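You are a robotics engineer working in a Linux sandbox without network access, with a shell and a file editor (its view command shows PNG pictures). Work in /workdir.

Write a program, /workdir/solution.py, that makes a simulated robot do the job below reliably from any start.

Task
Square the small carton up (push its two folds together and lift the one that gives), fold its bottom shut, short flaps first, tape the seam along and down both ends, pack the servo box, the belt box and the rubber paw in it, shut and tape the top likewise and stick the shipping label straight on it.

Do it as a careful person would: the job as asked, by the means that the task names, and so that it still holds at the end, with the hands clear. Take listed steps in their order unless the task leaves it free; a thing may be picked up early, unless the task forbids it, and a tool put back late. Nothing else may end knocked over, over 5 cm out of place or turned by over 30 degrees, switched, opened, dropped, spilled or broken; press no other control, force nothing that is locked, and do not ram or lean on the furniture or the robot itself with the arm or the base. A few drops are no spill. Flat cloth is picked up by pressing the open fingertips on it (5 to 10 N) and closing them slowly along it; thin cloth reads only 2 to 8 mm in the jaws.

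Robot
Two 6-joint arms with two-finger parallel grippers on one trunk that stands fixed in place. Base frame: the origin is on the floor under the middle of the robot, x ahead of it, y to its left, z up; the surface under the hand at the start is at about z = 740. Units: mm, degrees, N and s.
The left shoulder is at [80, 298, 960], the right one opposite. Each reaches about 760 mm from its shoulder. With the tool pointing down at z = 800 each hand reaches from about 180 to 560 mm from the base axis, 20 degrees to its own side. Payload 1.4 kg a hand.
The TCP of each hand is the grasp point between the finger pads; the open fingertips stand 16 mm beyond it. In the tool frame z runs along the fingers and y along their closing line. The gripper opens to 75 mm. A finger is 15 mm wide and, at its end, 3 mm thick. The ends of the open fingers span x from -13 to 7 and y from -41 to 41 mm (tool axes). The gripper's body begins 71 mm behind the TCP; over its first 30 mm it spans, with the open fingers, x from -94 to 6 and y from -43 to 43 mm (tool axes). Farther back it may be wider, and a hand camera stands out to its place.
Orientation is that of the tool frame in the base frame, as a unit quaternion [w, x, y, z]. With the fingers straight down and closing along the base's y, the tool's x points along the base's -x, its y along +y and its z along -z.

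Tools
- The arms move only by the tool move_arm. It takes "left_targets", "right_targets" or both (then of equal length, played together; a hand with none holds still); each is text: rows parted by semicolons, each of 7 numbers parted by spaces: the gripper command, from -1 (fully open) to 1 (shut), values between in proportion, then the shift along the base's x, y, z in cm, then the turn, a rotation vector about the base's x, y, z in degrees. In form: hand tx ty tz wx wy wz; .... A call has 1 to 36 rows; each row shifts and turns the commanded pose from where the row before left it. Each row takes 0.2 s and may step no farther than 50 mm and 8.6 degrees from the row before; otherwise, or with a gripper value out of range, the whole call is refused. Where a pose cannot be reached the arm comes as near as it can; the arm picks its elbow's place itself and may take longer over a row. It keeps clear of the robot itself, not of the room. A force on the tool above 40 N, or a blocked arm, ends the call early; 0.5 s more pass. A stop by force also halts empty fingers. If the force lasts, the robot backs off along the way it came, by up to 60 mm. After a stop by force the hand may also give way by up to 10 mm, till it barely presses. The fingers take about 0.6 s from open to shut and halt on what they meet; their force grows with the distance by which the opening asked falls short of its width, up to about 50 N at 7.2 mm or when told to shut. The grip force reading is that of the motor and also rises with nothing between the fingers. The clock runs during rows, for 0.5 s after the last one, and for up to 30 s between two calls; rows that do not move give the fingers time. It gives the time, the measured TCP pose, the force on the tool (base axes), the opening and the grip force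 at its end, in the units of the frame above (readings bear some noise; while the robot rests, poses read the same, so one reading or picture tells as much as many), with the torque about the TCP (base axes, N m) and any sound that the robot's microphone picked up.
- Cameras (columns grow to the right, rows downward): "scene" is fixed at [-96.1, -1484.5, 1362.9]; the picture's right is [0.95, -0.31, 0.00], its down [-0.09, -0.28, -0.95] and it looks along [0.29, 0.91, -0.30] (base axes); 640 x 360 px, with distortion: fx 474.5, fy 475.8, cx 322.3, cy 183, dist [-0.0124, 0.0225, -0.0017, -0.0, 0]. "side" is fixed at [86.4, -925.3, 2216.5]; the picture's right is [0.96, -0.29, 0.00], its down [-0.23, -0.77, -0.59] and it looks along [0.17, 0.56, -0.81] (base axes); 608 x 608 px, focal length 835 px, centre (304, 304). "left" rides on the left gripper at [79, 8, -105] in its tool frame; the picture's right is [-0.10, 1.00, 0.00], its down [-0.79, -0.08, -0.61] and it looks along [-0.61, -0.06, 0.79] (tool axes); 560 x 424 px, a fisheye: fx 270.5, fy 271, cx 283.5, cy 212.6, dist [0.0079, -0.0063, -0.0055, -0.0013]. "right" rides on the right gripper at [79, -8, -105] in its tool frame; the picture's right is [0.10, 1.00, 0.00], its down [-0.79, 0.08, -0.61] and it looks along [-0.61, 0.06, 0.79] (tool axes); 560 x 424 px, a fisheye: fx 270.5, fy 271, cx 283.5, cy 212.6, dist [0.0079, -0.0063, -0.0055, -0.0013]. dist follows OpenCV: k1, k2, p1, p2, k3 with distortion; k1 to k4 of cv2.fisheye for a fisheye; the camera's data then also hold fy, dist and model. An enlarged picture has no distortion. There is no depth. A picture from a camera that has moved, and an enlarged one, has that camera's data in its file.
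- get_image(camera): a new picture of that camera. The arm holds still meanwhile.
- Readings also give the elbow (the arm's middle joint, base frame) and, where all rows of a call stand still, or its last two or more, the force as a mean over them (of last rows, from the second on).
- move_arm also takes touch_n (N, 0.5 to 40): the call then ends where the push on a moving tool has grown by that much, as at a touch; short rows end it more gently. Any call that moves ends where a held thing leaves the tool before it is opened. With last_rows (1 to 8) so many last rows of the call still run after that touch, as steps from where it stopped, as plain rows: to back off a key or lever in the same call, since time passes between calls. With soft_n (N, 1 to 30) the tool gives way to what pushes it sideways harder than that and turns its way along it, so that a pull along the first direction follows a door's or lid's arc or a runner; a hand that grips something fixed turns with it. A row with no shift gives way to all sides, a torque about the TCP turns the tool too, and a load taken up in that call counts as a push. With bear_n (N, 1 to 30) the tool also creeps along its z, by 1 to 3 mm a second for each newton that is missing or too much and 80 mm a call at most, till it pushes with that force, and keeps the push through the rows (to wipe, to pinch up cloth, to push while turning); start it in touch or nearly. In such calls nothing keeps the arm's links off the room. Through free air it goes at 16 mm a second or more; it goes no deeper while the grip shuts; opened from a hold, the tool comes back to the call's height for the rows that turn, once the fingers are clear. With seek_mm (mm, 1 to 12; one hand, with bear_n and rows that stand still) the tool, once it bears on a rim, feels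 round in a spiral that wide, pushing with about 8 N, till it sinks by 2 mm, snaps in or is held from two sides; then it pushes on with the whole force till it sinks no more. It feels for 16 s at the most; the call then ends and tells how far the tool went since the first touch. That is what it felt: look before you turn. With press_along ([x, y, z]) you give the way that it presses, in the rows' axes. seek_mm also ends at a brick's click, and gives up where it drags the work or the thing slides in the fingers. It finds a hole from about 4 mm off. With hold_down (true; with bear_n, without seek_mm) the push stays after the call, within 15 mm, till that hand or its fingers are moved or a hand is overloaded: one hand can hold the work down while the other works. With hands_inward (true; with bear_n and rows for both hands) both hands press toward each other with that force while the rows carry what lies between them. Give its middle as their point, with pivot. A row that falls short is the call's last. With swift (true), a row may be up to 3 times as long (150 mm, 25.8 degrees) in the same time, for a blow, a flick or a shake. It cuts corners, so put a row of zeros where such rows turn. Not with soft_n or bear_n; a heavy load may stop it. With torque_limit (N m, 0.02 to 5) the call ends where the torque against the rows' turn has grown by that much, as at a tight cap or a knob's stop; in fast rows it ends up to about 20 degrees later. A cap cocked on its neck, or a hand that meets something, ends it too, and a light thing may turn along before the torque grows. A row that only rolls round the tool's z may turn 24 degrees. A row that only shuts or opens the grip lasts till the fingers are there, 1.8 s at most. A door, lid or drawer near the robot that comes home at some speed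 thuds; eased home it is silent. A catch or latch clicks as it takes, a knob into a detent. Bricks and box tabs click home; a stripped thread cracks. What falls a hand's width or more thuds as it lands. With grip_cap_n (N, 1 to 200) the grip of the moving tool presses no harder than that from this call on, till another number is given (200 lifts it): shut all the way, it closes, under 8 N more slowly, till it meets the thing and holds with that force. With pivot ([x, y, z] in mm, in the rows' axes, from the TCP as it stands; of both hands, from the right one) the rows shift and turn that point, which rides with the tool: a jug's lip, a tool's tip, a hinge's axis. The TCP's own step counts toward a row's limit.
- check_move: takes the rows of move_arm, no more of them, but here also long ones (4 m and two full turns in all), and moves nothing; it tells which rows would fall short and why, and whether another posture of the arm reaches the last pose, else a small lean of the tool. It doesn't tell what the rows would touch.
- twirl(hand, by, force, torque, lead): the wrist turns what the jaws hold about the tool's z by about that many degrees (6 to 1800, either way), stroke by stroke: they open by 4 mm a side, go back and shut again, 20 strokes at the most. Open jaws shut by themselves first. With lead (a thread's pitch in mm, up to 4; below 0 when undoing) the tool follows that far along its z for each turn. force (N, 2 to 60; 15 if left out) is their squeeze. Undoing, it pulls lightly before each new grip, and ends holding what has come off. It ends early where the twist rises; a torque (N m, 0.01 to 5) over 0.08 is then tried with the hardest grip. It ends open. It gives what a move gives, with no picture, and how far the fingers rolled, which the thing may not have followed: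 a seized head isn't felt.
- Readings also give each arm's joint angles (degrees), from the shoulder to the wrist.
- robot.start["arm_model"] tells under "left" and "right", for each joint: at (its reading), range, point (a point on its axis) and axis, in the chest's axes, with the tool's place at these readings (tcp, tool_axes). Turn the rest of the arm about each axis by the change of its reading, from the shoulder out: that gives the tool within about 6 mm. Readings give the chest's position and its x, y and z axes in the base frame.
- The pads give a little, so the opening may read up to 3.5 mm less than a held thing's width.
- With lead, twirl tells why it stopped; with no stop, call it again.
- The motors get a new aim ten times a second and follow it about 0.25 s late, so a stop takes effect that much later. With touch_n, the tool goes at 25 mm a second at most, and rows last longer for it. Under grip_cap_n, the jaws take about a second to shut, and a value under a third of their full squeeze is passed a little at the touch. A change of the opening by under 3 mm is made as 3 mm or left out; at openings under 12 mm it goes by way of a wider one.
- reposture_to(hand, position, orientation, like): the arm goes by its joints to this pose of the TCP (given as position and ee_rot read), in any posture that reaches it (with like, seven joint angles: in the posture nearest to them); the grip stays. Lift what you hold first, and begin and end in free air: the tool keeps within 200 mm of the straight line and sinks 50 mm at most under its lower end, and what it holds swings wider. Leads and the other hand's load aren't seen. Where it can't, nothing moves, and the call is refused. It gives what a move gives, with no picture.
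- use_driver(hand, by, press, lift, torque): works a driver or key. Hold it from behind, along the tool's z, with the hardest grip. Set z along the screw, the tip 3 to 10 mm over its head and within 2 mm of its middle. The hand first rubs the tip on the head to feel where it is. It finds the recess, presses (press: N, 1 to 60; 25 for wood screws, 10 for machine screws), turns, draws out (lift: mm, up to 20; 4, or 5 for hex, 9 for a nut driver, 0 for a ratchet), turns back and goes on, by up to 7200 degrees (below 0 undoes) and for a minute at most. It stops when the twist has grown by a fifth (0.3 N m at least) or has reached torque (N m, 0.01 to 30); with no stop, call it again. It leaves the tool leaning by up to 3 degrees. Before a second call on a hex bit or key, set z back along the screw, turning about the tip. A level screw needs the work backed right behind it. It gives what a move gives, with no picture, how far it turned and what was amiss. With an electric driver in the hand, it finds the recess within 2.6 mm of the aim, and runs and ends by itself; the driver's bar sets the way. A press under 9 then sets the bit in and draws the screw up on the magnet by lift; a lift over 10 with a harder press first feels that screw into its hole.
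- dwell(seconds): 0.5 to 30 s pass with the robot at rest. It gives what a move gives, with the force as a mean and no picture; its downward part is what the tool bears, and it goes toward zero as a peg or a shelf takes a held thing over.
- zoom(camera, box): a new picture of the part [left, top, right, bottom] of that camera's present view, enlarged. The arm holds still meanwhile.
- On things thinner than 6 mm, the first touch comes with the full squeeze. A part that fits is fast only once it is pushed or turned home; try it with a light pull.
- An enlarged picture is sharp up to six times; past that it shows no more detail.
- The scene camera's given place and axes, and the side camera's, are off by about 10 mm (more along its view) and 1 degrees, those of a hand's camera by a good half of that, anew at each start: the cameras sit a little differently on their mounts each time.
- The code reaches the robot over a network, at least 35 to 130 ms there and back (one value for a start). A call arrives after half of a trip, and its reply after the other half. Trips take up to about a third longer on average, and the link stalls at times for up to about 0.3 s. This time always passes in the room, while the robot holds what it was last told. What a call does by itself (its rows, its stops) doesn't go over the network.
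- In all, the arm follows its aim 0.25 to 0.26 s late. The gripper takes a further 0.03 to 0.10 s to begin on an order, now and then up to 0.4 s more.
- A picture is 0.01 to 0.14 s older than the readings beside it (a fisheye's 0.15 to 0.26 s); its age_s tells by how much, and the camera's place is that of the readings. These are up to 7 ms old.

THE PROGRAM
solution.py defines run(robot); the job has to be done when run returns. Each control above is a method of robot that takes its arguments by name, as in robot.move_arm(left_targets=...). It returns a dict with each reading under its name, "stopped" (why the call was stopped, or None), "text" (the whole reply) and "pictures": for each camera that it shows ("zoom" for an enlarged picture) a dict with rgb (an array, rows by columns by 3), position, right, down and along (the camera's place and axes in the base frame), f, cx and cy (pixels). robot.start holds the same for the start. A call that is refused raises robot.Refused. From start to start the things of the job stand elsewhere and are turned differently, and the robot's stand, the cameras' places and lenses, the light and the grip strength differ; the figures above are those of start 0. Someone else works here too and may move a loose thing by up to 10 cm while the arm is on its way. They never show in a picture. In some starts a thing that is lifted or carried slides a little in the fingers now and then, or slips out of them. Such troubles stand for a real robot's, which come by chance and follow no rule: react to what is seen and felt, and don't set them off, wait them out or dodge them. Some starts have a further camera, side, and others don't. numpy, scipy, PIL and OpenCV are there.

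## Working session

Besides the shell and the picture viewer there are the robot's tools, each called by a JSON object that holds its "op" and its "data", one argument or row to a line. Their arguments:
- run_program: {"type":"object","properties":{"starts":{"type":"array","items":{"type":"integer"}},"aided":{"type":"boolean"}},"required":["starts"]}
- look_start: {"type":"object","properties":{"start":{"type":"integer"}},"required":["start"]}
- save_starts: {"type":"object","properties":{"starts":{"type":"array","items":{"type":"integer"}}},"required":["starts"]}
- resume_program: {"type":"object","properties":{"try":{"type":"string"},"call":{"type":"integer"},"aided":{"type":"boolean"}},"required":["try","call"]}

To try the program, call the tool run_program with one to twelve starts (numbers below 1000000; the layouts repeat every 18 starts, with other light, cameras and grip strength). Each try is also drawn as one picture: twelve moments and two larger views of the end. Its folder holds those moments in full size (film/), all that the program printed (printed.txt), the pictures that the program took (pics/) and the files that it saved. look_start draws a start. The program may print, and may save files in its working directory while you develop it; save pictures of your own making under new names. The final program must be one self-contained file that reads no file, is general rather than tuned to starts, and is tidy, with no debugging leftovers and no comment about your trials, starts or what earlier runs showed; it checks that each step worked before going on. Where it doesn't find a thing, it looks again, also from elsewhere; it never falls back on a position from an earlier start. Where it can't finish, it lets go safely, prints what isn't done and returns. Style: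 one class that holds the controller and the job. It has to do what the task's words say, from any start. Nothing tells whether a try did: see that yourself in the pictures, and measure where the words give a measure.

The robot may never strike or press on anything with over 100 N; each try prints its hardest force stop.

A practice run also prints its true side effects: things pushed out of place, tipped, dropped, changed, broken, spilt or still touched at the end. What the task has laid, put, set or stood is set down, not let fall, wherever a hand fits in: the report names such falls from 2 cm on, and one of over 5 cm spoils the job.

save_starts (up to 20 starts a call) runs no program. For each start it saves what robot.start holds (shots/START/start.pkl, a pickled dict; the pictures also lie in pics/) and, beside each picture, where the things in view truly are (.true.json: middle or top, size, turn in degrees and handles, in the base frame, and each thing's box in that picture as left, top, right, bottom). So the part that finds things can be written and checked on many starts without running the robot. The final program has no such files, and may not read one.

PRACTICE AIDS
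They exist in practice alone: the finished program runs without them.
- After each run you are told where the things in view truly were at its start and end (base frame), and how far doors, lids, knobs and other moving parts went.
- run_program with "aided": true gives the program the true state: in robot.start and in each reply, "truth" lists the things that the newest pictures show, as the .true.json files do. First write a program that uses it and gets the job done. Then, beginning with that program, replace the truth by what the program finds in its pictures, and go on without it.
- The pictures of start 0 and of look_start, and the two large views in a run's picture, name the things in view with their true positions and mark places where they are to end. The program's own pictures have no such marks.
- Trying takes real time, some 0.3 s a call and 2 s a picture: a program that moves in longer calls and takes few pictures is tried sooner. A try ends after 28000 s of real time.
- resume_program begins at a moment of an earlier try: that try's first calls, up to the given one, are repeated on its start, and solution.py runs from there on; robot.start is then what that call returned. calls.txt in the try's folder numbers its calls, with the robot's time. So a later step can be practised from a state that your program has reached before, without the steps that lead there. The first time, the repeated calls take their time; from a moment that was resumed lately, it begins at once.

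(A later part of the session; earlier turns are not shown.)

{"op": "run_program", "data": {
  "starts": [190,191,192,193,194,195,196,197,198,199]
}}

```text
start 190: the program ran to its end; ended at 1724 s after 815 calls; force stops 0; side effects: none; picture: runs/113_start190/film.png
truly, at the start (base frame, mm): small carton middle [418.0, -88.0, 742.0], turned -108.0 degrees; servo box middle [379.0, 203.0, 764.0], turned -173.0 degrees; small carton inside top [378.0, -74.0, 818.0], turned -108.0 degrees; belt box middle [332.0, 118.0, 761.0], turned -178.0 degrees; rubber paw middle [275.0, 194.0, 764.0], turned 4.0 degrees; shipping label middle [532.0, 200.0, 815.0], turned -113.0 degrees; small carton left bottom flap middle [351.0, -28.0, 748.0], turned to 0.0 degrees (shut 90.0, open 0.0); small carton front bottom flap middle [337.0, -60.0, 742.0], turned to 0.0 degrees (shut 90.0, open 0.0); small carton back bottom flap middle [289.0, -203.0, 751.0], turned to 0.0 degrees (shut 90.0, open 0.0); order board middle [329.0, 162.0, 744.0], turned -176.0 degrees; small carton left wall middle [430.0, -55.0, 748.0], turned to 2.0 degrees (shut 90.0, open 0.0); small carton right bottom flap middle [282.0, -237.0, 744.0], turned to -0.0 degrees (shut 90.0, open 0.0); small carton back wall middle [371.0, -230.0, 751.0], turned to 178.0 degrees (shut 90.0, open 0.0); small carton right wall middle [360.0, -263.0, 744.0], turned to 2.0 degrees (shut 90.0, open 0.0); small carton left top flap middle [508.0, -81.0, 748.0], turned to 0.0 degrees (shut 90.0, open 0.0); small carton front top flap middle [500.0, -115.0, 742.0], turned to 0.0 degrees (shut 90.0, open 0.0)
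truly, at the end (base frame, mm): small carton middle [480.0, -37.0, 790.0], turned -48.0 degrees; servo box middle [407.0, -109.0, 759.0], turned -46.0 degrees; small carton inside top [423.0, -88.0, 748.0], turned -48.0 degrees; belt box middle [460.0, -73.0, 759.0], turned -51.0 degrees; rubber paw middle [406.0, -107.0, 792.0], turned 100.0 degrees; shipping label middle [407.0, -109.0, 840.0], turned -138.0 degrees; small carton left top flap middle [377.0, -34.0, 828.0], turned to 99.2 degrees (shut 90.0, open 0.0); small carton front top flap middle [452.0, -62.0, 838.0], turned to 90.5 degrees (shut 90.0, open 0.0); small carton back top flap middle [398.0, -119.0, 838.0], turned to 90.3 degrees (shut 90.0, open 0.0); small carton left wall middle [350.0, -7.0, 790.0], turned to 87.4 degrees (shut 90.0, open 0.0); small carton right top flap middle [473.0, -147.0, 830.0], turned to 96.9 degrees (shut 90.0, open 0.0); red tape gun middle [434.0, -453.0, 769.0], turned 15.0 degrees; small carton back wall middle [370.0, -144.0, 790.0], turned to 92.6 degrees (shut 90.0, open 0.0); small carton left bottom flap middle [377.0, -34.0, 749.0], turned to 95.4 degrees (shut 90.0, open 0.0); small carton front bottom flap middle [452.0, -62.0, 742.0], turned to 90.0 degrees (shut 90.0, open 0.0); small carton back bottom flap middle [398.0, -119.0, 742.0], turned to 90.0 degrees (shut 90.0, open 0.0)
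truly, parts that move: small carton left bottom flap turns from 90 (shut) to 0 (open) degrees: 0 at the start, 0 to 169.9 on the way, 95.4 at the end; small carton front bottom flap turns from 90 (shut) to 0 (open) degrees: 0 at the start, -20.6 to 90.6 on the way, 90 at the end; small carton back bottom flap turns from 90 (shut) to 0 (open) degrees: 0 at the start, -13.8 to 90.5 on the way, 90 at the end; small carton left wall turns from 90 (shut) to 0 (open) degrees: 2 at the start, 2 to 135.1 on the way, 87.4 at the end; small carton right bottom flap turns from 90 (shut) to 0 (open) degrees: -0 at the start, -2 to 166.4 on the way, 89.7 at the end; small carton back wall turns from 90 (shut) to 0 (open) degrees: 178 at the start, 45 to 178 on the way, 92.6 at the end; small carton right wall turns from 90 (shut) to 0 (open) degrees: 2 at the start, 2 to 135.1 on the way, 87.4 at the end; small carton left top flap turns from 90 (shut) to 0 (open) degrees: 0 at the start, 0 to 169.1 on the way, 99.2 at the end
The carton is packed, taped and labelled.

start 191: the program ran to its end; ended at 1789 s after 839 calls; force stops 0; side effects: none; picture: runs/113_start191/film.png
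truly, at the start (base frame, mm): small carton middle [446.0, -114.0, 742.0], turned -115.0 degrees; servo box middle [414.0, 138.0, 764.0], turned 98.0 degrees; small carton inside top [408.0, -96.0, 818.0], turned -115.0 degrees; belt box middle [328.0, 183.0, 761.0], turned 93.0 degrees; rubber paw middle [403.0, 242.0, 764.0], turned -85.0 degrees; shipping label middle [560.0, 187.0, 815.0], turned -85.0 degrees; small carton front bottom flap middle [368.0, -77.0, 742.0], turned to 0.0 degrees (shut 90.0, open 0.0); small carton left bottom flap middle [387.0, -47.0, 748.0], turned to 0.0 degrees (shut 90.0, open 0.0); small carton back bottom flap middle [304.0, -213.0, 751.0], turned to 0.0 degrees (shut 90.0, open 0.0); small carton right bottom flap middle [292.0, -246.0, 744.0], turned to -0.0 degrees (shut 90.0, open 0.0); small carton left wall middle [461.0, -83.0, 748.0], turned to 2.0 degrees (shut 90.0, open 0.0); small carton back wall middle [382.0, -250.0, 751.0], turned to 178.0 degrees (shut 90.0, open 0.0); small carton right wall middle [367.0, -282.0, 744.0], turned to 2.0 degrees (shut 90.0, open 0.0); shop rag middle [83.0, 772.0, 961.0], its own corners [[194.0, 658.0, 961.0], [199.0, 876.0, 961.0], [-21.0, 882.0, 961.0], [-26.0, 664.0, 961.0]], 100% lying open; small carton left top flap middle [535.0, -118.0, 748.0], turned to 0.0 degrees (shut 90.0, open 0.0); small carton front top flap middle [524.0, -151.0, 742.0], turned to 0.0 degrees (shut 90.0, open 0.0)
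truly, at the end (base frame, mm): small carton middle [494.0, -30.0, 790.0], turned -45.0 degrees; servo box middle [421.0, -104.0, 759.0], turned 138.0 degrees; small carton inside top [440.0, -84.0, 748.0], turned -45.0 degrees; belt box middle [469.0, -63.0, 760.0], turned -44.0 degrees; shipping label middle [422.0, -106.0, 840.0], turned -135.0 degrees; small carton left top flap middle [391.0, -33.0, 828.0], turned to 98.7 degrees (shut 90.0, open 0.0); small carton front top flap middle [467.0, -57.0, 838.0], turned to 90.4 degrees (shut 90.0, open 0.0); small carton back top flap middle [417.0, -116.0, 838.0], turned to 90.3 degrees (shut 90.0, open 0.0); small carton right top flap middle [494.0, -139.0, 830.0], turned to 96.7 degrees (shut 90.0, open 0.0); small carton left wall middle [363.0, -7.0, 790.0], turned to 87.4 degrees (shut 90.0, open 0.0); small carton back wall middle [390.0, -143.0, 790.0], turned to 92.6 degrees (shut 90.0, open 0.0); red tape gun middle [452.0, -444.0, 769.0], turned 1.0 degrees; small carton left bottom flap middle [391.0, -33.0, 745.0], turned to 89.7 degrees (shut 90.0, open 0.0); small carton front bottom flap middle [467.0, -57.0, 742.0], turned to 90.0 degrees (shut 90.0, open 0.0); small carton right wall middle [522.0, -165.0, 790.0], turned to 87.4 degrees (shut 90.0, open 0.0); small carton back bottom flap middle [417.0, -116.0, 742.0], turned to 90.0 degrees (shut 90.0, open 0.0)
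truly, parts that move: small carton front bottom flap turns from 90 (shut) to 0 (open) degrees: 0 at the start, -19.9 to 90.6 on the way, 90 at the end; small carton left bottom flap turns from 90 (shut) to 0 (open) degrees: 0 at the start, 0 to 169.6 on the way, 89.7 at the end; small carton back bottom flap turns from 90 (shut) to 0 (open) degrees: 0 at the start, -13.6 to 90.5 on the way, 90 at the end; small carton right bottom flap turns from 90 (shut) to 0 (open) degrees: -0 at the start, -2.6 to 167 on the way, 89.7 at the end; small carton left wall turns from 90 (shut) to 0 (open) degrees: 2 at the start, 2 to 135.1 on the way, 87.4 at the end; small carton back wall turns from 90 (shut) to 0 (open) degrees: 178 at the start, 45 to 178 on the way, 92.6 at the end; small carton right wall turns from 90 (shut) to 0 (open) degrees: 2 at the start, 2 to 135.1 on the way, 87.4 at the end; small carton left top flap turns from 90 (shut) to 0 (open) degrees: 0 at the start, 0 to 169 on the way, 98.7 at the end
The carton is packed, taped and labelled.

start 192: the program ran to its end; ended at 1775 s after 816 calls; force stops 0; side effects: none; picture: runs/113_start192/film.png
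truly, at the start (base frame, mm): small carton middle [504.0, -74.0, 742.0], turned -90.0 degrees; servo box middle [426.0, 326.0, 764.0], turned -92.0 degrees; small carton inside top [462.0, -74.0, 818.0], turned -90.0 degrees; belt box middle [503.0, 267.0, 761.0], turned -97.0 degrees; rubber paw middle [419.0, 222.0, 764.0], turned 85.0 degrees; shipping label middle [645.0, 190.0, 815.0], turned -92.0 degrees; small carton left bottom flap middle [422.0, -39.0, 748.0], turned to 0.0 degrees (shut 90.0, open 0.0); small carton front bottom flap middle [418.0, -74.0, 742.0], turned to 0.0 degrees (shut 90.0, open 0.0); shop rag middle [133.0, 772.0, 961.0], its own corners [[243.0, 658.0, 961.0], [249.0, 876.0, 961.0], [29.0, 882.0, 961.0], [23.0, 664.0, 961.0]], 100% lying open; small carton back bottom flap middle [417.0, -224.0, 751.0], turned to 0.0 degrees (shut 90.0, open 0.0); small carton left wall middle [504.0, -39.0, 748.0], turned to 2.0 degrees (shut 90.0, open 0.0); top tool chest drawer middle [-50.0, 617.0, 872.0], slid to 0.0 (shut 0.0, open 375.0); small carton right bottom flap middle [421.0, -259.0, 744.0], turned to -0.0 degrees (shut 90.0, open 0.0); small carton back wall middle [504.0, -224.0, 751.0], turned to 178.0 degrees (shut 90.0, open 0.0); white spirit bottle middle [-45.0, 770.0, 1081.0], turned 0.0 degrees; second tool chest drawer middle [-50.0, 617.0, 779.0], slid to 0.0 (shut 0.0, open 375.0)
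truly, at the end (base frame, mm): small carton middle [491.0, -20.0, 790.0], turned -47.0 degrees; servo box middle [419.0, -93.0, 759.0], turned -46.0 degrees; small carton inside top [435.0, -72.0, 748.0], turned -47.0 degrees; belt box middle [464.0, -54.0, 760.0], turned 133.0 degrees; rubber paw middle [423.0, -87.0, 792.0], turned -37.0 degrees; shipping label middle [422.0, -96.0, 840.0], turned -136.0 degrees; small carton front top flap middle [463.0, -46.0, 838.0], turned to 90.2 degrees (shut 90.0, open 0.0); small carton left top flap middle [388.0, -19.0, 828.0], turned to 98.7 degrees (shut 90.0, open 0.0); small carton back top flap middle [411.0, -103.0, 838.0], turned to 90.3 degrees (shut 90.0, open 0.0); small carton left wall middle [361.0, 7.0, 790.0], turned to 87.4 degrees (shut 90.0, open 0.0); small carton right top flap middle [486.0, -130.0, 830.0], turned to 96.8 degrees (shut 90.0, open 0.0); small carton back wall middle [383.0, -129.0, 790.0], turned to 92.6 degrees (shut 90.0, open 0.0); small carton left bottom flap middle [388.0, -20.0, 745.0], turned to 89.7 degrees (shut 90.0, open 0.0); red tape gun middle [512.0, -422.0, 769.0], turned -7.0 degrees; small carton front bottom flap middle [463.0, -46.0, 742.0], turned to 90.0 degrees (shut 90.0, open 0.0); small carton back bottom flap middle [411.0, -103.0, 742.0], turned to 90.0 degrees (shut 90.0, open 0.0)
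truly, parts that move: small carton left bottom flap turns from 90 (shut) to 0 (open) degrees: 0 at the start, 0 to 169.7 on the way, 89.7 at the end; small carton front bottom flap turns from 90 (shut) to 0 (open) degrees: 0 at the start, -21.1 to 90.6 on the way, 90 at the end; small carton back bottom flap turns from 90 (shut) to 0 (open) degrees: 0 at the start, -13.4 to 90.5 on the way, 90 at the end; small carton left wall turns from 90 (shut) to 0 (open) degrees: 2 at the start, 2 to 135 on the way, 87.4 at the end; top tool chest drawer slides from 0 (shut) to 375 (open) mm: 0 at the start, 0 to 0 on the way, 0 at the end; small carton right bottom flap turns from 90 (shut) to 0 (open) degrees: -0 at the start, -2.1 to 168.5 on the way, 89.7 at the end; small carton back wall turns from 90 (shut) to 0 (open) degrees: 178 at the start, 45 to 178 on the way, 92.6 at the end; second tool chest drawer slides from 0 (shut) to 375 (open) mm: 0 at the start, 0 to 0 on the way, 0 at the end
The carton is packed, taped and labelled.

start 193: the program ran to its end; ended at 1740 s after 811 calls; force stops 0; side effects: none; picture: runs/113_start193/film.png
truly, at the start (base frame, mm): small carton middle [450.0, -66.0, 742.0], turned -80.0 degrees; servo box middle [404.0, 185.0, 764.0], turned 78.0 degrees; small carton inside top [408.0, -73.0, 818.0], turned -80.0 degrees; belt box middle [338.0, 256.0, 761.0], turned 73.0 degrees; rubber paw middle [429.0, 286.0, 764.0], turned -105.0 degrees; shipping label middle [559.0, 215.0, 815.0], turned -64.0 degrees; small carton left bottom flap middle [363.0, -46.0, 748.0], turned to 0.0 degrees (shut 90.0, open 0.0); small carton front bottom flap middle [365.0, -81.0, 742.0], turned to 0.0 degrees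 (shut 90.0, open 0.0); order board middle [381.0, 245.0, 744.0], turned 75.0 degrees; small carton left wall middle [444.0, -31.0, 748.0], turned to 2.0 degrees (shut 90.0, open 0.0); small carton back bottom flap middle [391.0, -229.0, 751.0], turned to 0.0 degrees (shut 90.0, open 0.0); small carton back wall middle [476.0, -214.0, 751.0], turned to 178.0 degrees (shut 90.0, open 0.0); small carton right bottom flap middle [401.0, -262.0, 744.0], turned to -0.0 degrees (shut 90.0, open 0.0); small carton left top flap middle [525.0, -17.0, 748.0], turned to 0.0 degrees (shut 90.0, open 0.0); small carton front top flap middle [535.0, -51.0, 742.0], turned to 0.0 degrees (shut 90.0, open 0.0); label feeder middle [582.0, 226.0, 777.0], turned -64.0 degrees
truly, at the end (base frame, mm): small carton middle [489.0, 13.0, 790.0], turned -43.0 degrees; servo box middle [419.0, -67.0, 759.0], turned 138.0 degrees; small carton inside top [437.0, -44.0, 748.0], turned -43.0 degrees; belt box middle [461.0, -22.0, 760.0], turned 137.0 degrees; rubber paw middle [428.0, -67.0, 792.0], turned 49.0 degrees; shipping label middle [417.0, -71.0, 840.0], turned -132.0 degrees; small carton front top flap middle [464.0, -16.0, 838.0], turned to 90.4 degrees (shut 90.0, open 0.0); small carton back top flap middle [416.0, -77.0, 838.0], turned to 90.2 degrees (shut 90.0, open 0.0); small carton left top flap middle [386.0, 5.0, 828.0], turned to 99.3 degrees (shut 90.0, open 0.0); small carton right top flap middle [493.0, -97.0, 830.0], turned to 96.5 degrees (shut 90.0, open 0.0); small carton left wall middle [357.0, 30.0, 790.0], turned to 87.4 degrees (shut 90.0, open 0.0); small carton back wall middle [390.0, -105.0, 790.0], turned to 92.6 degrees (shut 90.0, open 0.0);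 red tape gun middle [456.0, -445.0, 769.0], turned 14.0 degrees; small carton left bottom flap middle [387.0, 5.0, 745.0], turned to 89.7 degrees (shut 90.0, open 0.0); small carton right wall middle [522.0, -122.0, 790.0], turned to 87.4 degrees (shut 90.0, open 0.0); small carton front bottom flap middle [464.0, -16.0, 742.0], turned to 90.0 degrees (shut 90.0, open 0.0)
truly, parts that move: small carton left bottom flap turns from 90 (shut) to 0 (open) degrees: 0 at the start, 0 to 169.7 on the way, 89.7 at the end; small carton front bottom flap turns from 90 (shut) to 0 (open) degrees: 0 at the start, -20.5 to 90.6 on the way, 90 at the end; small carton left wall turns from 90 (shut) to 0 (open) degrees: 2 at the start, 2 to 135 on the way, 87.4 at the end; small carton back bottom flap turns from 90 (shut) to 0 (open) degrees: 0 at the start, -14.6 to 90.5 on the way, 90 at the end; small carton back wall turns from 90 (shut) to 0 (open) degrees: 178 at the start, 45 to 178 on the way, 92.6 at the end; small carton right bottom flap turns from 90 (shut) to 0 (open) degrees: -0 at the start, -0.5 to 170.8 on the way, 89.7 at the end; small carton left top flap turns from 90 (shut) to 0 (open) degrees: 0 at the start, 0 to 168.3 on the way, 99.3 at the end; small carton front top flap turns from 90 (shut) to 0 (open) degrees: 0 at the start, -16.2 to 90.5 on the way, 90.4 at the end
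The carton is packed, taped and labelled.

start 194: the program ran to its end; ended at 1723 s after 819 calls; force stops 0; side effects: none; picture: runs/113_start194/film.png
truly, at the start (base frame, mm): small carton middle [509.0, -70.0, 742.0], turned -68.0 degrees; servo box middle [378.0, 270.0, 764.0], turned -83.0 degrees; small carton inside top [470.0, -86.0, 818.0], turned -68.0 degrees; belt box middle [464.0, 225.0, 761.0], turned -88.0 degrees; rubber paw middle [388.0, 167.0, 764.0], turned 94.0 degrees; shipping label middle [567.0, 206.0, 815.0], turned -92.0 degrees; small carton left bottom flap middle [419.0, -69.0, 748.0], turned to 0.0 degrees (shut 90.0, open 0.0); small carton front bottom flap middle [429.0, -102.0, 742.0], turned to 0.0 degrees (shut 90.0, open 0.0); small carton left wall middle [495.0, -37.0, 748.0], turned to 2.0 degrees (shut 90.0, open 0.0); shop rag middle [133.0, 772.0, 961.0], its own corners [[244.0, 658.0, 961.0], [249.0, 876.0, 961.0], [29.0, 882.0, 961.0], [24.0, 664.0, 961.0]], 100% lying open; small carton back bottom flap middle [485.0, -241.0, 751.0], turned to 0.0 degrees (shut 90.0, open 0.0); top tool chest drawer middle [-50.0, 617.0, 872.0], slid to 0.0 (shut 0.0, open 375.0); small carton right bottom flap middle [502.0, -272.0, 744.0], turned to -0.0 degrees (shut 90.0, open 0.0); small carton back wall middle [565.0, -208.0, 751.0], turned to 178.0 degrees (shut 90.0, open 0.0); small carton left top flap middle [571.0, -6.0, 748.0], turned to 0.0 degrees (shut 90.0, open 0.0); small carton front top flap middle [588.0, -37.0, 742.0], turned to 0.0 degrees (shut 90.0, open 0.0)
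truly, at the end (base frame, mm): small carton middle [496.0, -15.0, 790.0], turned -46.0 degrees; servo box middle [425.0, -86.0, 759.0], turned 134.0 degrees; small carton inside top [441.0, -68.0, 748.0], turned -46.0 degrees; rubber paw middle [426.0, -84.0, 792.0], turned 169.0 degrees; shipping label middle [424.0, -91.0, 840.0], turned -136.0 degrees; small carton back top flap middle [417.0, -99.0, 838.0], turned to 90.2 degrees (shut 90.0, open 0.0); small carton left top flap middle [393.0, -16.0, 828.0], turned to 99.0 degrees (shut 90.0, open 0.0); small carton front top flap middle [469.0, -41.0, 838.0], turned to 90.5 degrees (shut 90.0, open 0.0); small carton back wall middle [390.0, -126.0, 790.0], turned to 92.6 degrees (shut 90.0, open 0.0); small carton left wall middle [365.0, 10.0, 790.0], turned to 87.4 degrees (shut 90.0, open 0.0); small carton right top flap middle [493.0, -125.0, 829.0], turned to 97.7 degrees (shut 90.0, open 0.0); red tape gun middle [520.0, -418.0, 769.0], turned -9.0 degrees; small carton left bottom flap middle [393.0, -16.0, 745.0], turned to 89.7 degrees (shut 90.0, open 0.0); small carton back bottom flap middle [417.0, -99.0, 742.0], turned to 90.0 degrees (shut 90.0, open 0.0); small carton right wall middle [520.0, -151.0, 790.0], turned to 87.4 degrees (shut 90.0, open 0.0); small carton front bottom flap middle [469.0, -41.0, 742.0], turned to 90.0 degrees (shut 90.0, open 0.0)
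truly, parts that move: small carton left bottom flap turns from 90 (shut) to 0 (open) degrees: 0 at the start, 0 to 169.7 on the way, 89.7 at the end; small carton front bottom flap turns from 90 (shut) to 0 (open) degrees: 0 at the start, -20.5 to 90.6 on the way, 90 at the end; small carton left wall turns from 90 (shut) to 0 (open) degrees: 2 at the start, 2 to 135 on the way, 87.4 at the end; small carton back bottom flap turns from 90 (shut) to 0 (open) degrees: 0 at the start, -14.7 to 90.5 on the way, 90 at the end; top tool chest drawer slides from 0 (shut) to 375 (open) mm: 0 at the start, 0 to 0 on the way, 0 at the end; small carton right bottom flap turns from 90 (shut) to 0 (open) degrees: -0 at the start, -3 to 170.3 on the way, 89.7 at the end; small carton back wall turns from 90 (shut) to 0 (open) degrees: 178 at the start, 45 to 178 on the way, 92.6 at the end; small carton left top flap turns from 90 (shut) to 0 (open) degrees: 0 at the start, 0 to 169.2 on the way, 99 at the end
Trouble: the left hand comes down on something.
The carton is packed, taped and labelled.

start 195: the program ran to its end; ended at 1723 s after 819 calls; force stops 0; side effects: none; picture: runs/113_start195/film.png
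truly, at the start (base frame, mm): small carton middle [447.0, -85.0, 742.0], turned -97.0 degrees; servo box middle [377.0, 294.0, 764.0], turned -86.0 degrees; small carton inside top [406.0, -80.0, 818.0], turned -97.0 degrees; belt box middle [460.0, 244.0, 761.0], turned -91.0 degrees; rubber paw middle [381.0, 190.0, 764.0], turned 91.0 degrees; shipping label middle [586.0, 211.0, 815.0], turned -72.0 degrees; small carton left bottom flap middle [370.0, -40.0, 748.0], turned to 0.0 degrees (shut 90.0, open 0.0); small carton front bottom flap middle [362.0, -75.0, 742.0], turned to 0.0 degrees (shut 90.0, open 0.0); order board middle [416.0, 243.0, 744.0], turned -89.0 degrees; small carton left wall middle [452.0, -51.0, 748.0], turned to 2.0 degrees (shut 90.0, open 0.0); small carton back bottom flap middle [343.0, -223.0, 751.0], turned to 0.0 degrees (shut 90.0, open 0.0); small carton right bottom flap middle [342.0, -259.0, 744.0], turned to -0.0 degrees (shut 90.0, open 0.0); small carton back wall middle [429.0, -234.0, 751.0], turned to 178.0 degrees (shut 90.0, open 0.0); small carton left top flap middle [534.0, -61.0, 748.0], turned to 0.0 degrees (shut 90.0, open 0.0); small carton right wall middle [424.0, -269.0, 744.0], turned to 2.0 degrees (shut 90.0, open 0.0); small carton front top flap middle [533.0, -96.0, 742.0], turned to 0.0 degrees (shut 90.0, open 0.0)
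truly, at the end (base frame, mm): small carton middle [486.0, -10.0, 790.0], turned -45.0 degrees; small carton inside top [432.0, -65.0, 748.0], turned -45.0 degrees; belt box middle [456.0, -42.0, 760.0], turned -45.0 degrees; rubber paw middle [415.0, -83.0, 792.0], turned 164.0 degrees; shipping label middle [413.0, -85.0, 840.0], turned -134.0 degrees; small carton front top flap middle [459.0, -37.0, 838.0], turned to 90.3 degrees (shut 90.0, open 0.0); small carton left top flap middle [383.0, -13.0, 828.0], turned to 98.7 degrees (shut 90.0, open 0.0); small carton back top flap middle [409.0, -96.0, 838.0], turned to 90.2 degrees (shut 90.0, open 0.0); small carton right top flap middle [485.0, -120.0, 830.0], turned to 97.0 degrees (shut 90.0, open 0.0); small carton left wall middle [355.0, 12.0, 790.0], turned to 87.4 degrees (shut 90.0, open 0.0); small carton back wall middle [382.0, -123.0, 790.0], turned to 92.6 degrees (shut 90.0, open 0.0); red tape gun middle [460.0, -454.0, 769.0], turned 13.0 degrees; small carton left bottom flap middle [383.0, -14.0, 745.0], turned to 89.7 degrees (shut 90.0, open 0.0); small carton front bottom flap middle [459.0, -37.0, 742.0], turned to 90.0 degrees (shut 90.0, open 0.0); small carton right wall middle [513.0, -146.0, 790.0], turned to 87.4 degrees (shut 90.0, open 0.0); small carton back bottom flap middle [409.0, -96.0, 742.0], turned to 90.0 degrees (shut 90.0, open 0.0)
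truly, parts that move: small carton left bottom flap turns from 90 (shut) to 0 (open) degrees: 0 at the start, 0 to 169.5 on the way, 89.7 at the end; small carton front bottom flap turns from 90 (shut) to 0 (open) degrees: 0 at the start, -20.4 to 90.6 on the way, 90 at the end; small carton left wall turns from 90 (shut) to 0 (open) degrees: 2 at the start, 2 to 135 on the way, 87.4 at the end; small carton back bottom flap turns from 90 (shut) to 0 (open) degrees: 0 at the start, -14 to 90.6 on the way, 90 at the end; small carton right bottom flap turns from 90 (shut) to 0 (open) degrees: -0 at the start, -2.3 to 169.9 on the way, 89.7 at the end; small carton back wall turns from 90 (shut) to 0 (open) degrees: 178 at the start, 45 to 178 on the way, 92.6 at the end; small carton left top flap turns from 90 (shut) to 0 (open) degrees: 0 at the start, 0 to 169.9 on the way, 98.7 at the end; small carton right wall turns from 90 (shut) to 0 (open) degrees: 2 at the start, 2 to 135 on the way, 87.4 at the end
Trouble: the belt box is not in the jaws.
The carton is packed, taped and labelled.

start 196: the program ran to its end; ended at 1815 s after 863 calls; force stops 0; side effects: none; picture: runs/113_start196/film.png
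truly, at the start (base frame, mm): small carton middle [433.0, 27.0, 742.0], turned -89.0 degrees; servo box middle [294.0, 316.0, 764.0], turned 7.0 degrees; small carton inside top [391.0, 26.0, 818.0], turned -89.0 degrees; belt box middle [340.0, 402.0, 761.0], turned 2.0 degrees; rubber paw middle [397.0, 326.0, 764.0], turned -176.0 degrees; shipping label middle [507.0, 309.0, 815.0], turned -87.0 degrees; order board middle [343.0, 358.0, 744.0], turned 4.0 degrees; small carton front bottom flap middle [347.0, 25.0, 742.0], turned to 0.0 degrees (shut 90.0, open 0.0); small carton left bottom flap middle [350.0, 60.0, 748.0], turned to 0.0 degrees (shut 90.0, open 0.0); small carton back bottom flap middle [350.0, -125.0, 751.0], turned to 0.0 degrees (shut 90.0, open 0.0); label feeder middle [533.0, 310.0, 777.0], turned -87.0 degrees; small carton left wall middle [432.0, 62.0, 748.0], turned to 2.0 degrees (shut 90.0, open 0.0); small carton right bottom flap middle [355.0, -160.0, 744.0], turned to -0.0 degrees (shut 90.0, open 0.0); small carton back wall middle [437.0, -123.0, 751.0], turned to 178.0 degrees (shut 90.0, open 0.0); small carton right wall middle [438.0, -158.0, 744.0], turned to 2.0 degrees (shut 90.0, open 0.0); small carton left top flap middle [514.0, 64.0, 748.0], turned to 0.0 degrees (shut 90.0, open 0.0)
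truly, at the end (base frame, mm): small carton middle [477.0, -26.0, 790.0], turned -46.0 degrees; small carton inside top [422.0, -80.0, 748.0], turned -46.0 degrees; shipping label middle [410.0, -107.0, 840.0], turned -136.0 degrees; small carton left top flap middle [373.0, -28.0, 829.0], turned to 98.4 degrees (shut 90.0, open 0.0); small carton front top flap middle [449.0, -53.0, 838.0], turned to 90.3 degrees (shut 90.0, open 0.0); small carton back top flap middle [398.0, -111.0, 838.0], turned to 90.3 degrees (shut 90.0, open 0.0); small carton left wall middle [346.0, -2.0, 790.0], turned to 87.4 degrees (shut 90.0, open 0.0); small carton right top flap middle [474.0, -136.0, 829.0], turned to 97.6 degrees (shut 90.0, open 0.0); small carton back wall middle [371.0, -138.0, 790.0], turned to 92.6 degrees (shut 90.0, open 0.0); small carton left bottom flap middle [374.0, -28.0, 745.0], turned to 89.7 degrees (shut 90.0, open 0.0); red tape gun middle [414.0, -388.0, 769.0], turned 2.0 degrees; small carton front bottom flap middle [449.0, -53.0, 742.0], turned to 90.0 degrees (shut 90.0, open 0.0); small carton back bottom flap middle [398.0, -111.0, 742.0], turned to 90.0 degrees (shut 90.0, open 0.0); small carton right wall middle [502.0, -162.0, 790.0], turned to 87.4 degrees (shut 90.0, open 0.0); small carton right bottom flap middle [474.0, -136.0, 745.0], turned to 89.7 degrees (shut 90.0, open 0.0); carton leaflet middle [687.0, -58.0, 873.0], turned -84.0 degrees
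truly, parts that move: small carton front bottom flap turns from 90 (shut) to 0 (open) degrees: 0 at the start, -20.9 to 90.6 on the way, 90 at the end; small carton left bottom flap turns from 90 (shut) to 0 (open) degrees: 0 at the start, 0 to 170.1 on the way, 89.7 at the end; small carton back bottom flap turns from 90 (shut) to 0 (open) degrees: 0 at the start, -13.8 to 90.5 on the way, 90 at the end; small carton left wall turns from 90 (shut) to 0 (open) degrees: 2 at the start, 2 to 135 on the way, 87.4 at the end; small carton right bottom flap turns from 90 (shut) to 0 (open) degrees: -0 at the start, -2.3 to 170 on the way, 89.7 at the end; small carton back wall turns from 90 (shut) to 0 (open) degrees: 178 at the start, 45 to 178 on the way, 92.6 at the end; small carton right wall turns from 90 (shut) to 0 (open) degrees: 2 at the start, 2 to 135 on the way, 87.4 at the end; small carton left top flap turns from 90 (shut) to 0 (open) degrees: 0 at the start, 0 to 169.2 on the way, 98.4 at the end
Trouble: a move ended early: stopped in row 2 (left hand): the arm was blocked (hand on something outside); the commanded pose is now the measured one.
The carton is packed, taped and labelled.

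start 197: the program ran to its end; ended at 1739 s after 826 calls; force stops 0; side effects: none; picture: runs/113_start197/film.png
truly, at the start (base frame, mm): small carton middle [496.0, 32.0, 742.0], turned -106.0 degrees; servo box middle [446.0, 312.0, 764.0], turned 87.0 degrees; small carton inside top [456.0, 43.0, 818.0], turned -106.0 degrees; belt box middle [369.0, 371.0, 761.0], turned 82.0 degrees; rubber paw middle [454.0, 415.0, 764.0], turned -96.0 degrees; shipping label middle [601.0, 333.0, 815.0], turned -114.0 degrees; order board middle [413.0, 367.0, 744.0], turned 84.0 degrees; small carton back bottom flap middle [372.0, -88.0, 751.0], turned to 0.0 degrees (shut 90.0, open 0.0); small carton front bottom flap middle [413.0, 56.0, 742.0], turned to 0.0 degrees (shut 90.0, open 0.0); small carton left bottom flap middle [427.0, 88.0, 748.0], turned to 0.0 degrees (shut 90.0, open 0.0); small carton right bottom flap middle [366.0, -123.0, 744.0], turned to -0.0 degrees (shut 90.0, open 0.0); small carton back wall middle [455.0, -112.0, 751.0], turned to 178.0 degrees (shut 90.0, open 0.0); small carton left wall middle [506.0, 65.0, 748.0], turned to 2.0 degrees (shut 90.0, open 0.0); small carton right wall middle [445.0, -146.0, 744.0], turned to 2.0 degrees (shut 90.0, open 0.0); label feeder middle [624.0, 323.0, 777.0], turned -114.0 degrees; small carton back top flap middle [538.0, -136.0, 751.0], turned to 0.0 degrees (shut 90.0, open 0.0)
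truly, at the end (base frame, mm): small carton middle [483.0, -8.0, 790.0], turned -45.0 degrees; servo box middle [411.0, -86.0, 759.0], turned 136.0 degrees; small carton inside top [429.0, -62.0, 748.0], turned -45.0 degrees; belt box middle [452.0, -40.0, 760.0], turned 133.0 degrees; rubber paw middle [408.0, -85.0, 792.0], turned -53.0 degrees; shipping label middle [415.0, -84.0, 840.0], turned -136.0 degrees; small carton front top flap middle [456.0, -35.0, 838.0], turned to 90.5 degrees (shut 90.0, open 0.0); small carton left top flap middle [380.0, -11.0, 828.0], turned to 99.9 degrees (shut 90.0, open 0.0); small carton back top flap middle [406.0, -94.0, 838.0], turned to 90.3 degrees (shut 90.0, open 0.0); small carton right top flap middle [482.0, -118.0, 828.0], turned to 98.6 degrees (shut 90.0, open 0.0); small carton left wall middle [352.0, 14.0, 790.0], turned to 87.4 degrees (shut 90.0, open 0.0); small carton back wall middle [379.0, -121.0, 790.0], turned to 92.6 degrees (shut 90.0, open 0.0); small carton left bottom flap middle [380.0, -11.0, 745.0], turned to 89.7 degrees (shut 90.0, open 0.0); red tape gun middle [487.0, -359.0, 769.0], turned 8.0 degrees; small carton right wall middle [510.0, -144.0, 790.0], turned to 87.4 degrees (shut 90.0, open 0.0); small carton front bottom flap middle [456.0, -35.0, 742.0], turned to 90.0 degrees (shut 90.0, open 0.0)
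truly, parts that move: small carton back bottom flap turns from 90 (shut) to 0 (open) degrees: 0 at the start, -14 to 90.5 on the way, 90 at the end; small carton front bottom flap turns from 90 (shut) to 0 (open) degrees: 0 at the start, -21.1 to 90.6 on the way, 90 at the end; small carton left bottom flap turns from 90 (shut) to 0 (open) degrees: 0 at the start, 0 to 169.1 on the way, 89.7 at the end; small carton right bottom flap turns from 90 (shut) to 0 (open) degrees: -0 at the start, -2.5 to 169.5 on the way, 89.7 at the end; small carton back wall turns from 90 (shut) to 0 (open) degrees: 178 at the start, 45 to 178 on the way, 92.6 at the end; small carton left wall turns from 90 (shut) to 0 (open) degrees: 2 at the start, 2 to 135 on the way, 87.4 at the end; small carton right wall turns from 90 (shut) to 0 (open) degrees: 2 at the start, 2 to 135 on the way, 87.4 at the end; small carton back top flap turns from 90 (shut) to 0 (open) degrees: 0 at the start, -19.4 to 90.6 on the way, 90.3 at the end
Trouble: a move ended early: the right hand has lost what it held.
The carton is packed, taped and labelled.

start 198: the program ran to its end; ended at 1740 s after 805 calls; force stops 0; side effects: none; picture: runs/113_start198/film.png
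truly, at the start (base frame, mm): small carton middle [419.0, -71.0, 742.0], turned -84.0 degrees; servo box middle [389.0, 236.0, 764.0], turned 114.0 degrees; small carton inside top [377.0, -75.0, 818.0], turned -84.0 degrees; belt box middle [294.0, 255.0, 761.0], turned 109.0 degrees; rubber paw middle [350.0, 333.0, 764.0], turned -69.0 degrees; shipping label middle [541.0, 209.0, 815.0], turned -98.0 degrees; small carton left bottom flap middle [334.0, -45.0, 748.0], turned to 0.0 degrees (shut 90.0, open 0.0); small carton front bottom flap middle [333.0, -80.0, 742.0], turned to 0.0 degrees (shut 90.0, open 0.0); small carton left wall middle [416.0, -36.0, 748.0], turned to 2.0 degrees (shut 90.0, open 0.0); order board middle [335.0, 271.0, 744.0], turned 111.0 degrees; small carton back bottom flap middle [348.0, -229.0, 751.0], turned to 0.0 degrees (shut 90.0, open 0.0); small carton back wall middle [434.0, -221.0, 751.0], turned to 178.0 degrees (shut 90.0, open 0.0); small carton left top flap middle [498.0, -28.0, 748.0], turned to 0.0 degrees (shut 90.0, open 0.0); small carton front top flap middle [505.0, -63.0, 742.0], turned to 0.0 degrees (shut 90.0, open 0.0); small carton right bottom flap middle [356.0, -264.0, 744.0], turned to -0.0 degrees (shut 90.0, open 0.0); small carton right wall middle [438.0, -256.0, 744.0], turned to 2.0 degrees (shut 90.0, open 0.0)
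truly, at the end (base frame, mm): small carton middle [480.0, -18.0, 790.0], turned -46.0 degrees; servo box middle [410.0, -97.0, 759.0], turned -44.0 degrees; small carton inside top [425.0, -72.0, 748.0], turned -46.0 degrees; belt box middle [455.0, -50.0, 760.0], turned -47.0 degrees; rubber paw middle [416.0, -91.0, 792.0], turned 139.0 degrees; shipping label middle [410.0, -96.0, 840.0], turned -136.0 degrees; small carton front top flap middle [452.0, -45.0, 838.0], turned to 90.5 degrees (shut 90.0, open 0.0); small carton left top flap middle [376.0, -20.0, 828.0], turned to 99.1 degrees (shut 90.0, open 0.0); small carton back top flap middle [401.0, -103.0, 838.0], turned to 90.3 degrees (shut 90.0, open 0.0); small carton left wall middle [349.0, 6.0, 790.0], turned to 87.4 degrees (shut 90.0, open 0.0); small carton right top flap middle [477.0, -128.0, 829.0], turned to 97.5 degrees (shut 90.0, open 0.0); small carton back wall middle [374.0, -130.0, 790.0], turned to 92.6 degrees (shut 90.0, open 0.0); red tape gun middle [397.0, -513.0, 769.0], turned 8.0 degrees; small carton left bottom flap middle [377.0, -20.0, 745.0], turned to 89.7 degrees (shut 90.0, open 0.0); small carton front bottom flap middle [452.0, -45.0, 742.0], turned to 90.0 degrees (shut 90.0, open 0.0); small carton right wall middle [505.0, -154.0, 790.0], turned to 87.4 degrees (shut 90.0, open 0.0)
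truly, parts that move: small carton left bottom flap turns from 90 (shut) to 0 (open) degrees: 0 at the start, 0 to 169 on the way, 89.7 at the end; small carton front bottom flap turns from 90 (shut) to 0 (open) degrees: 0 at the start, -21.2 to 90.6 on the way, 90 at the end; small carton left wall turns from 90 (shut) to 0 (open) degrees: 2 at the start, 2 to 135 on the way, 87.4 at the end; small carton back bottom flap turns from 90 (shut) to 0 (open) degrees: 0 at the start, -14 to 90.5 on the way, 90 at the end; small carton back wall turns from 90 (shut) to 0 (open) degrees: 178 at the start, 45 to 178 on the way, 92.6 at the end; small carton left top flap turns from 90 (shut) to 0 (open) degrees: 0 at the start, 0 to 169.3 on the way, 99.1 at the end; small carton front top flap turns from 90 (shut) to 0 (open) degrees: 0 at the start, -18 to 90.5 on the way, 90.5 at the end; small carton right bottom flap turns from 90 (shut) to 0 (open) degrees: -0 at the start, -1.7 to 169.7 on the way, 89.7 at the end
The carton is packed, taped and labelled.

start 199: the program ran to its end; ended at 1725 s after 829 calls; force stops 0; side effects: none; picture: runs/113_start199/film.png
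truly, at the start (base frame, mm): small carton middle [496.0, -90.0, 742.0], turned -97.0 degrees; servo box middle [398.0, 124.0, 764.0], turned 80.0 degrees; small carton inside top [454.0, -85.0, 818.0], turned -97.0 degrees; belt box middle [330.0, 193.0, 761.0], turned 75.0 degrees; rubber paw middle [419.0, 226.0, 764.0], turned -103.0 degrees; shipping label middle [556.0, 227.0, 815.0], turned -91.0 degrees; order board middle [373.0, 183.0, 744.0], turned 77.0 degrees; small carton front bottom flap middle [410.0, -79.0, 742.0], turned to 0.0 degrees (shut 90.0, open 0.0); small carton left bottom flap middle [418.0, -45.0, 748.0], turned to 0.0 degrees (shut 90.0, open 0.0); small carton back bottom flap middle [391.0, -228.0, 751.0], turned to 0.0 degrees (shut 90.0, open 0.0); small carton left wall middle [500.0, -55.0, 748.0], turned to 2.0 degrees (shut 90.0, open 0.0); small carton right bottom flap middle [391.0, -263.0, 744.0], turned to -0.0 degrees (shut 90.0, open 0.0); label feeder middle [582.0, 227.0, 777.0], turned -91.0 degrees; small carton back wall middle [477.0, -239.0, 751.0], turned to 178.0 degrees (shut 90.0, open 0.0); small carton right wall middle [473.0, -274.0, 744.0], turned to 2.0 degrees (shut 90.0, open 0.0); small carton left top flap middle [582.0, -66.0, 748.0], turned to 0.0 degrees (shut 90.0, open 0.0)
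truly, at the end (base frame, mm): small carton middle [497.0, -48.0, 790.0], turned -47.0 degrees; servo box middle [421.0, -121.0, 759.0], turned 135.0 degrees; small carton inside top [441.0, -100.0, 748.0], turned -47.0 degrees; belt box middle [469.0, -80.0, 760.0], turned -48.0 degrees; rubber paw middle [424.0, -123.0, 792.0], turned 45.0 degrees; shipping label middle [424.0, -120.0, 840.0], turned -136.0 degrees; small carton front top flap middle [470.0, -74.0, 838.0], turned to 90.3 degrees (shut 90.0, open 0.0); small carton left top flap middle [394.0, -48.0, 828.0], turned to 98.9 degrees (shut 90.0, open 0.0); small carton back top flap middle [418.0, -132.0, 838.0], turned to 90.2 degrees (shut 90.0, open 0.0); small carton right top flap middle [493.0, -157.0, 830.0], turned to 96.0 degrees (shut 90.0, open 0.0); small carton left wall middle [367.0, -22.0, 790.0], turned to 87.4 degrees (shut 90.0, open 0.0); small carton back wall middle [390.0, -158.0, 790.0], turned to 92.6 degrees (shut 90.0, open 0.0); small carton left bottom flap middle [394.0, -48.0, 745.0], turned to 89.7 degrees (shut 90.0, open 0.0); red tape gun middle [477.0, -437.0, 769.0], turned 5.0 degrees; small carton front bottom flap middle [470.0, -74.0, 742.0], turned to 90.0 degrees (shut 90.0, open 0.0); small carton back bottom flap middle [418.0, -132.0, 742.0], turned to 90.0 degrees (shut 90.0, open 0.0)
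truly, parts that move: small carton front bottom flap turns from 90 (shut) to 0 (open) degrees: 0 at the start, -20.7 to 90.6 on the way, 90 at the end; small carton left bottom flap turns from 90 (shut) to 0 (open) degrees: 0 at the start, 0 to 169.2 on the way, 89.7 at the end; small carton back bottom flap turns from 90 (shut) to 0 (open) degrees: 0 at the start, -13.9 to 90.5 on the way, 90 at the end; small carton left wall turns from 90 (shut) to 0 (open) degrees: 2 at the start, 2 to 135 on the way, 87.4 at the end; small carton right bottom flap turns from 90 (shut) to 0 (open) degrees: -0 at the start, -1.9 to 167.8 on the way, 89.7 at the end; small carton back wall turns from 90 (shut) to 0 (open) degrees: 178 at the start, 45 to 178 on the way, 92.6 at the end; small carton right wall turns from 90 (shut) to 0 (open) degrees: 2 at the start, 2 to 135 on the way, 87.4 at the end; small carton left top flap turns from 90 (shut) to 0 (open) degrees: 0 at the start, 0 to 168.7 on the way, 98.9 at the end
The carton is packed, taped and labelled.
```

```bash
cd /workdir && cmp solution.py old/final_110.py && echo same && mkdir -p v && python3 m110.py v/a.png 113_start19{0,1,2,3} && python3 m110.py v/b.png 113_start19{4,5,6} && python3 m110.py v/c.png 113_start19{7,8,9}; ls -la v/a.png v/b.png v/c.png
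```

```text
same
-rw-r--r-- 1 agent agent 3110833 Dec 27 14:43 v/a.png
-rw-r--r-- 1 agent agent 2312385 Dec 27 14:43 v/b.png
-rw-r--r-- 1 agent agent 2251738 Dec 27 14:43 v/c.png
```

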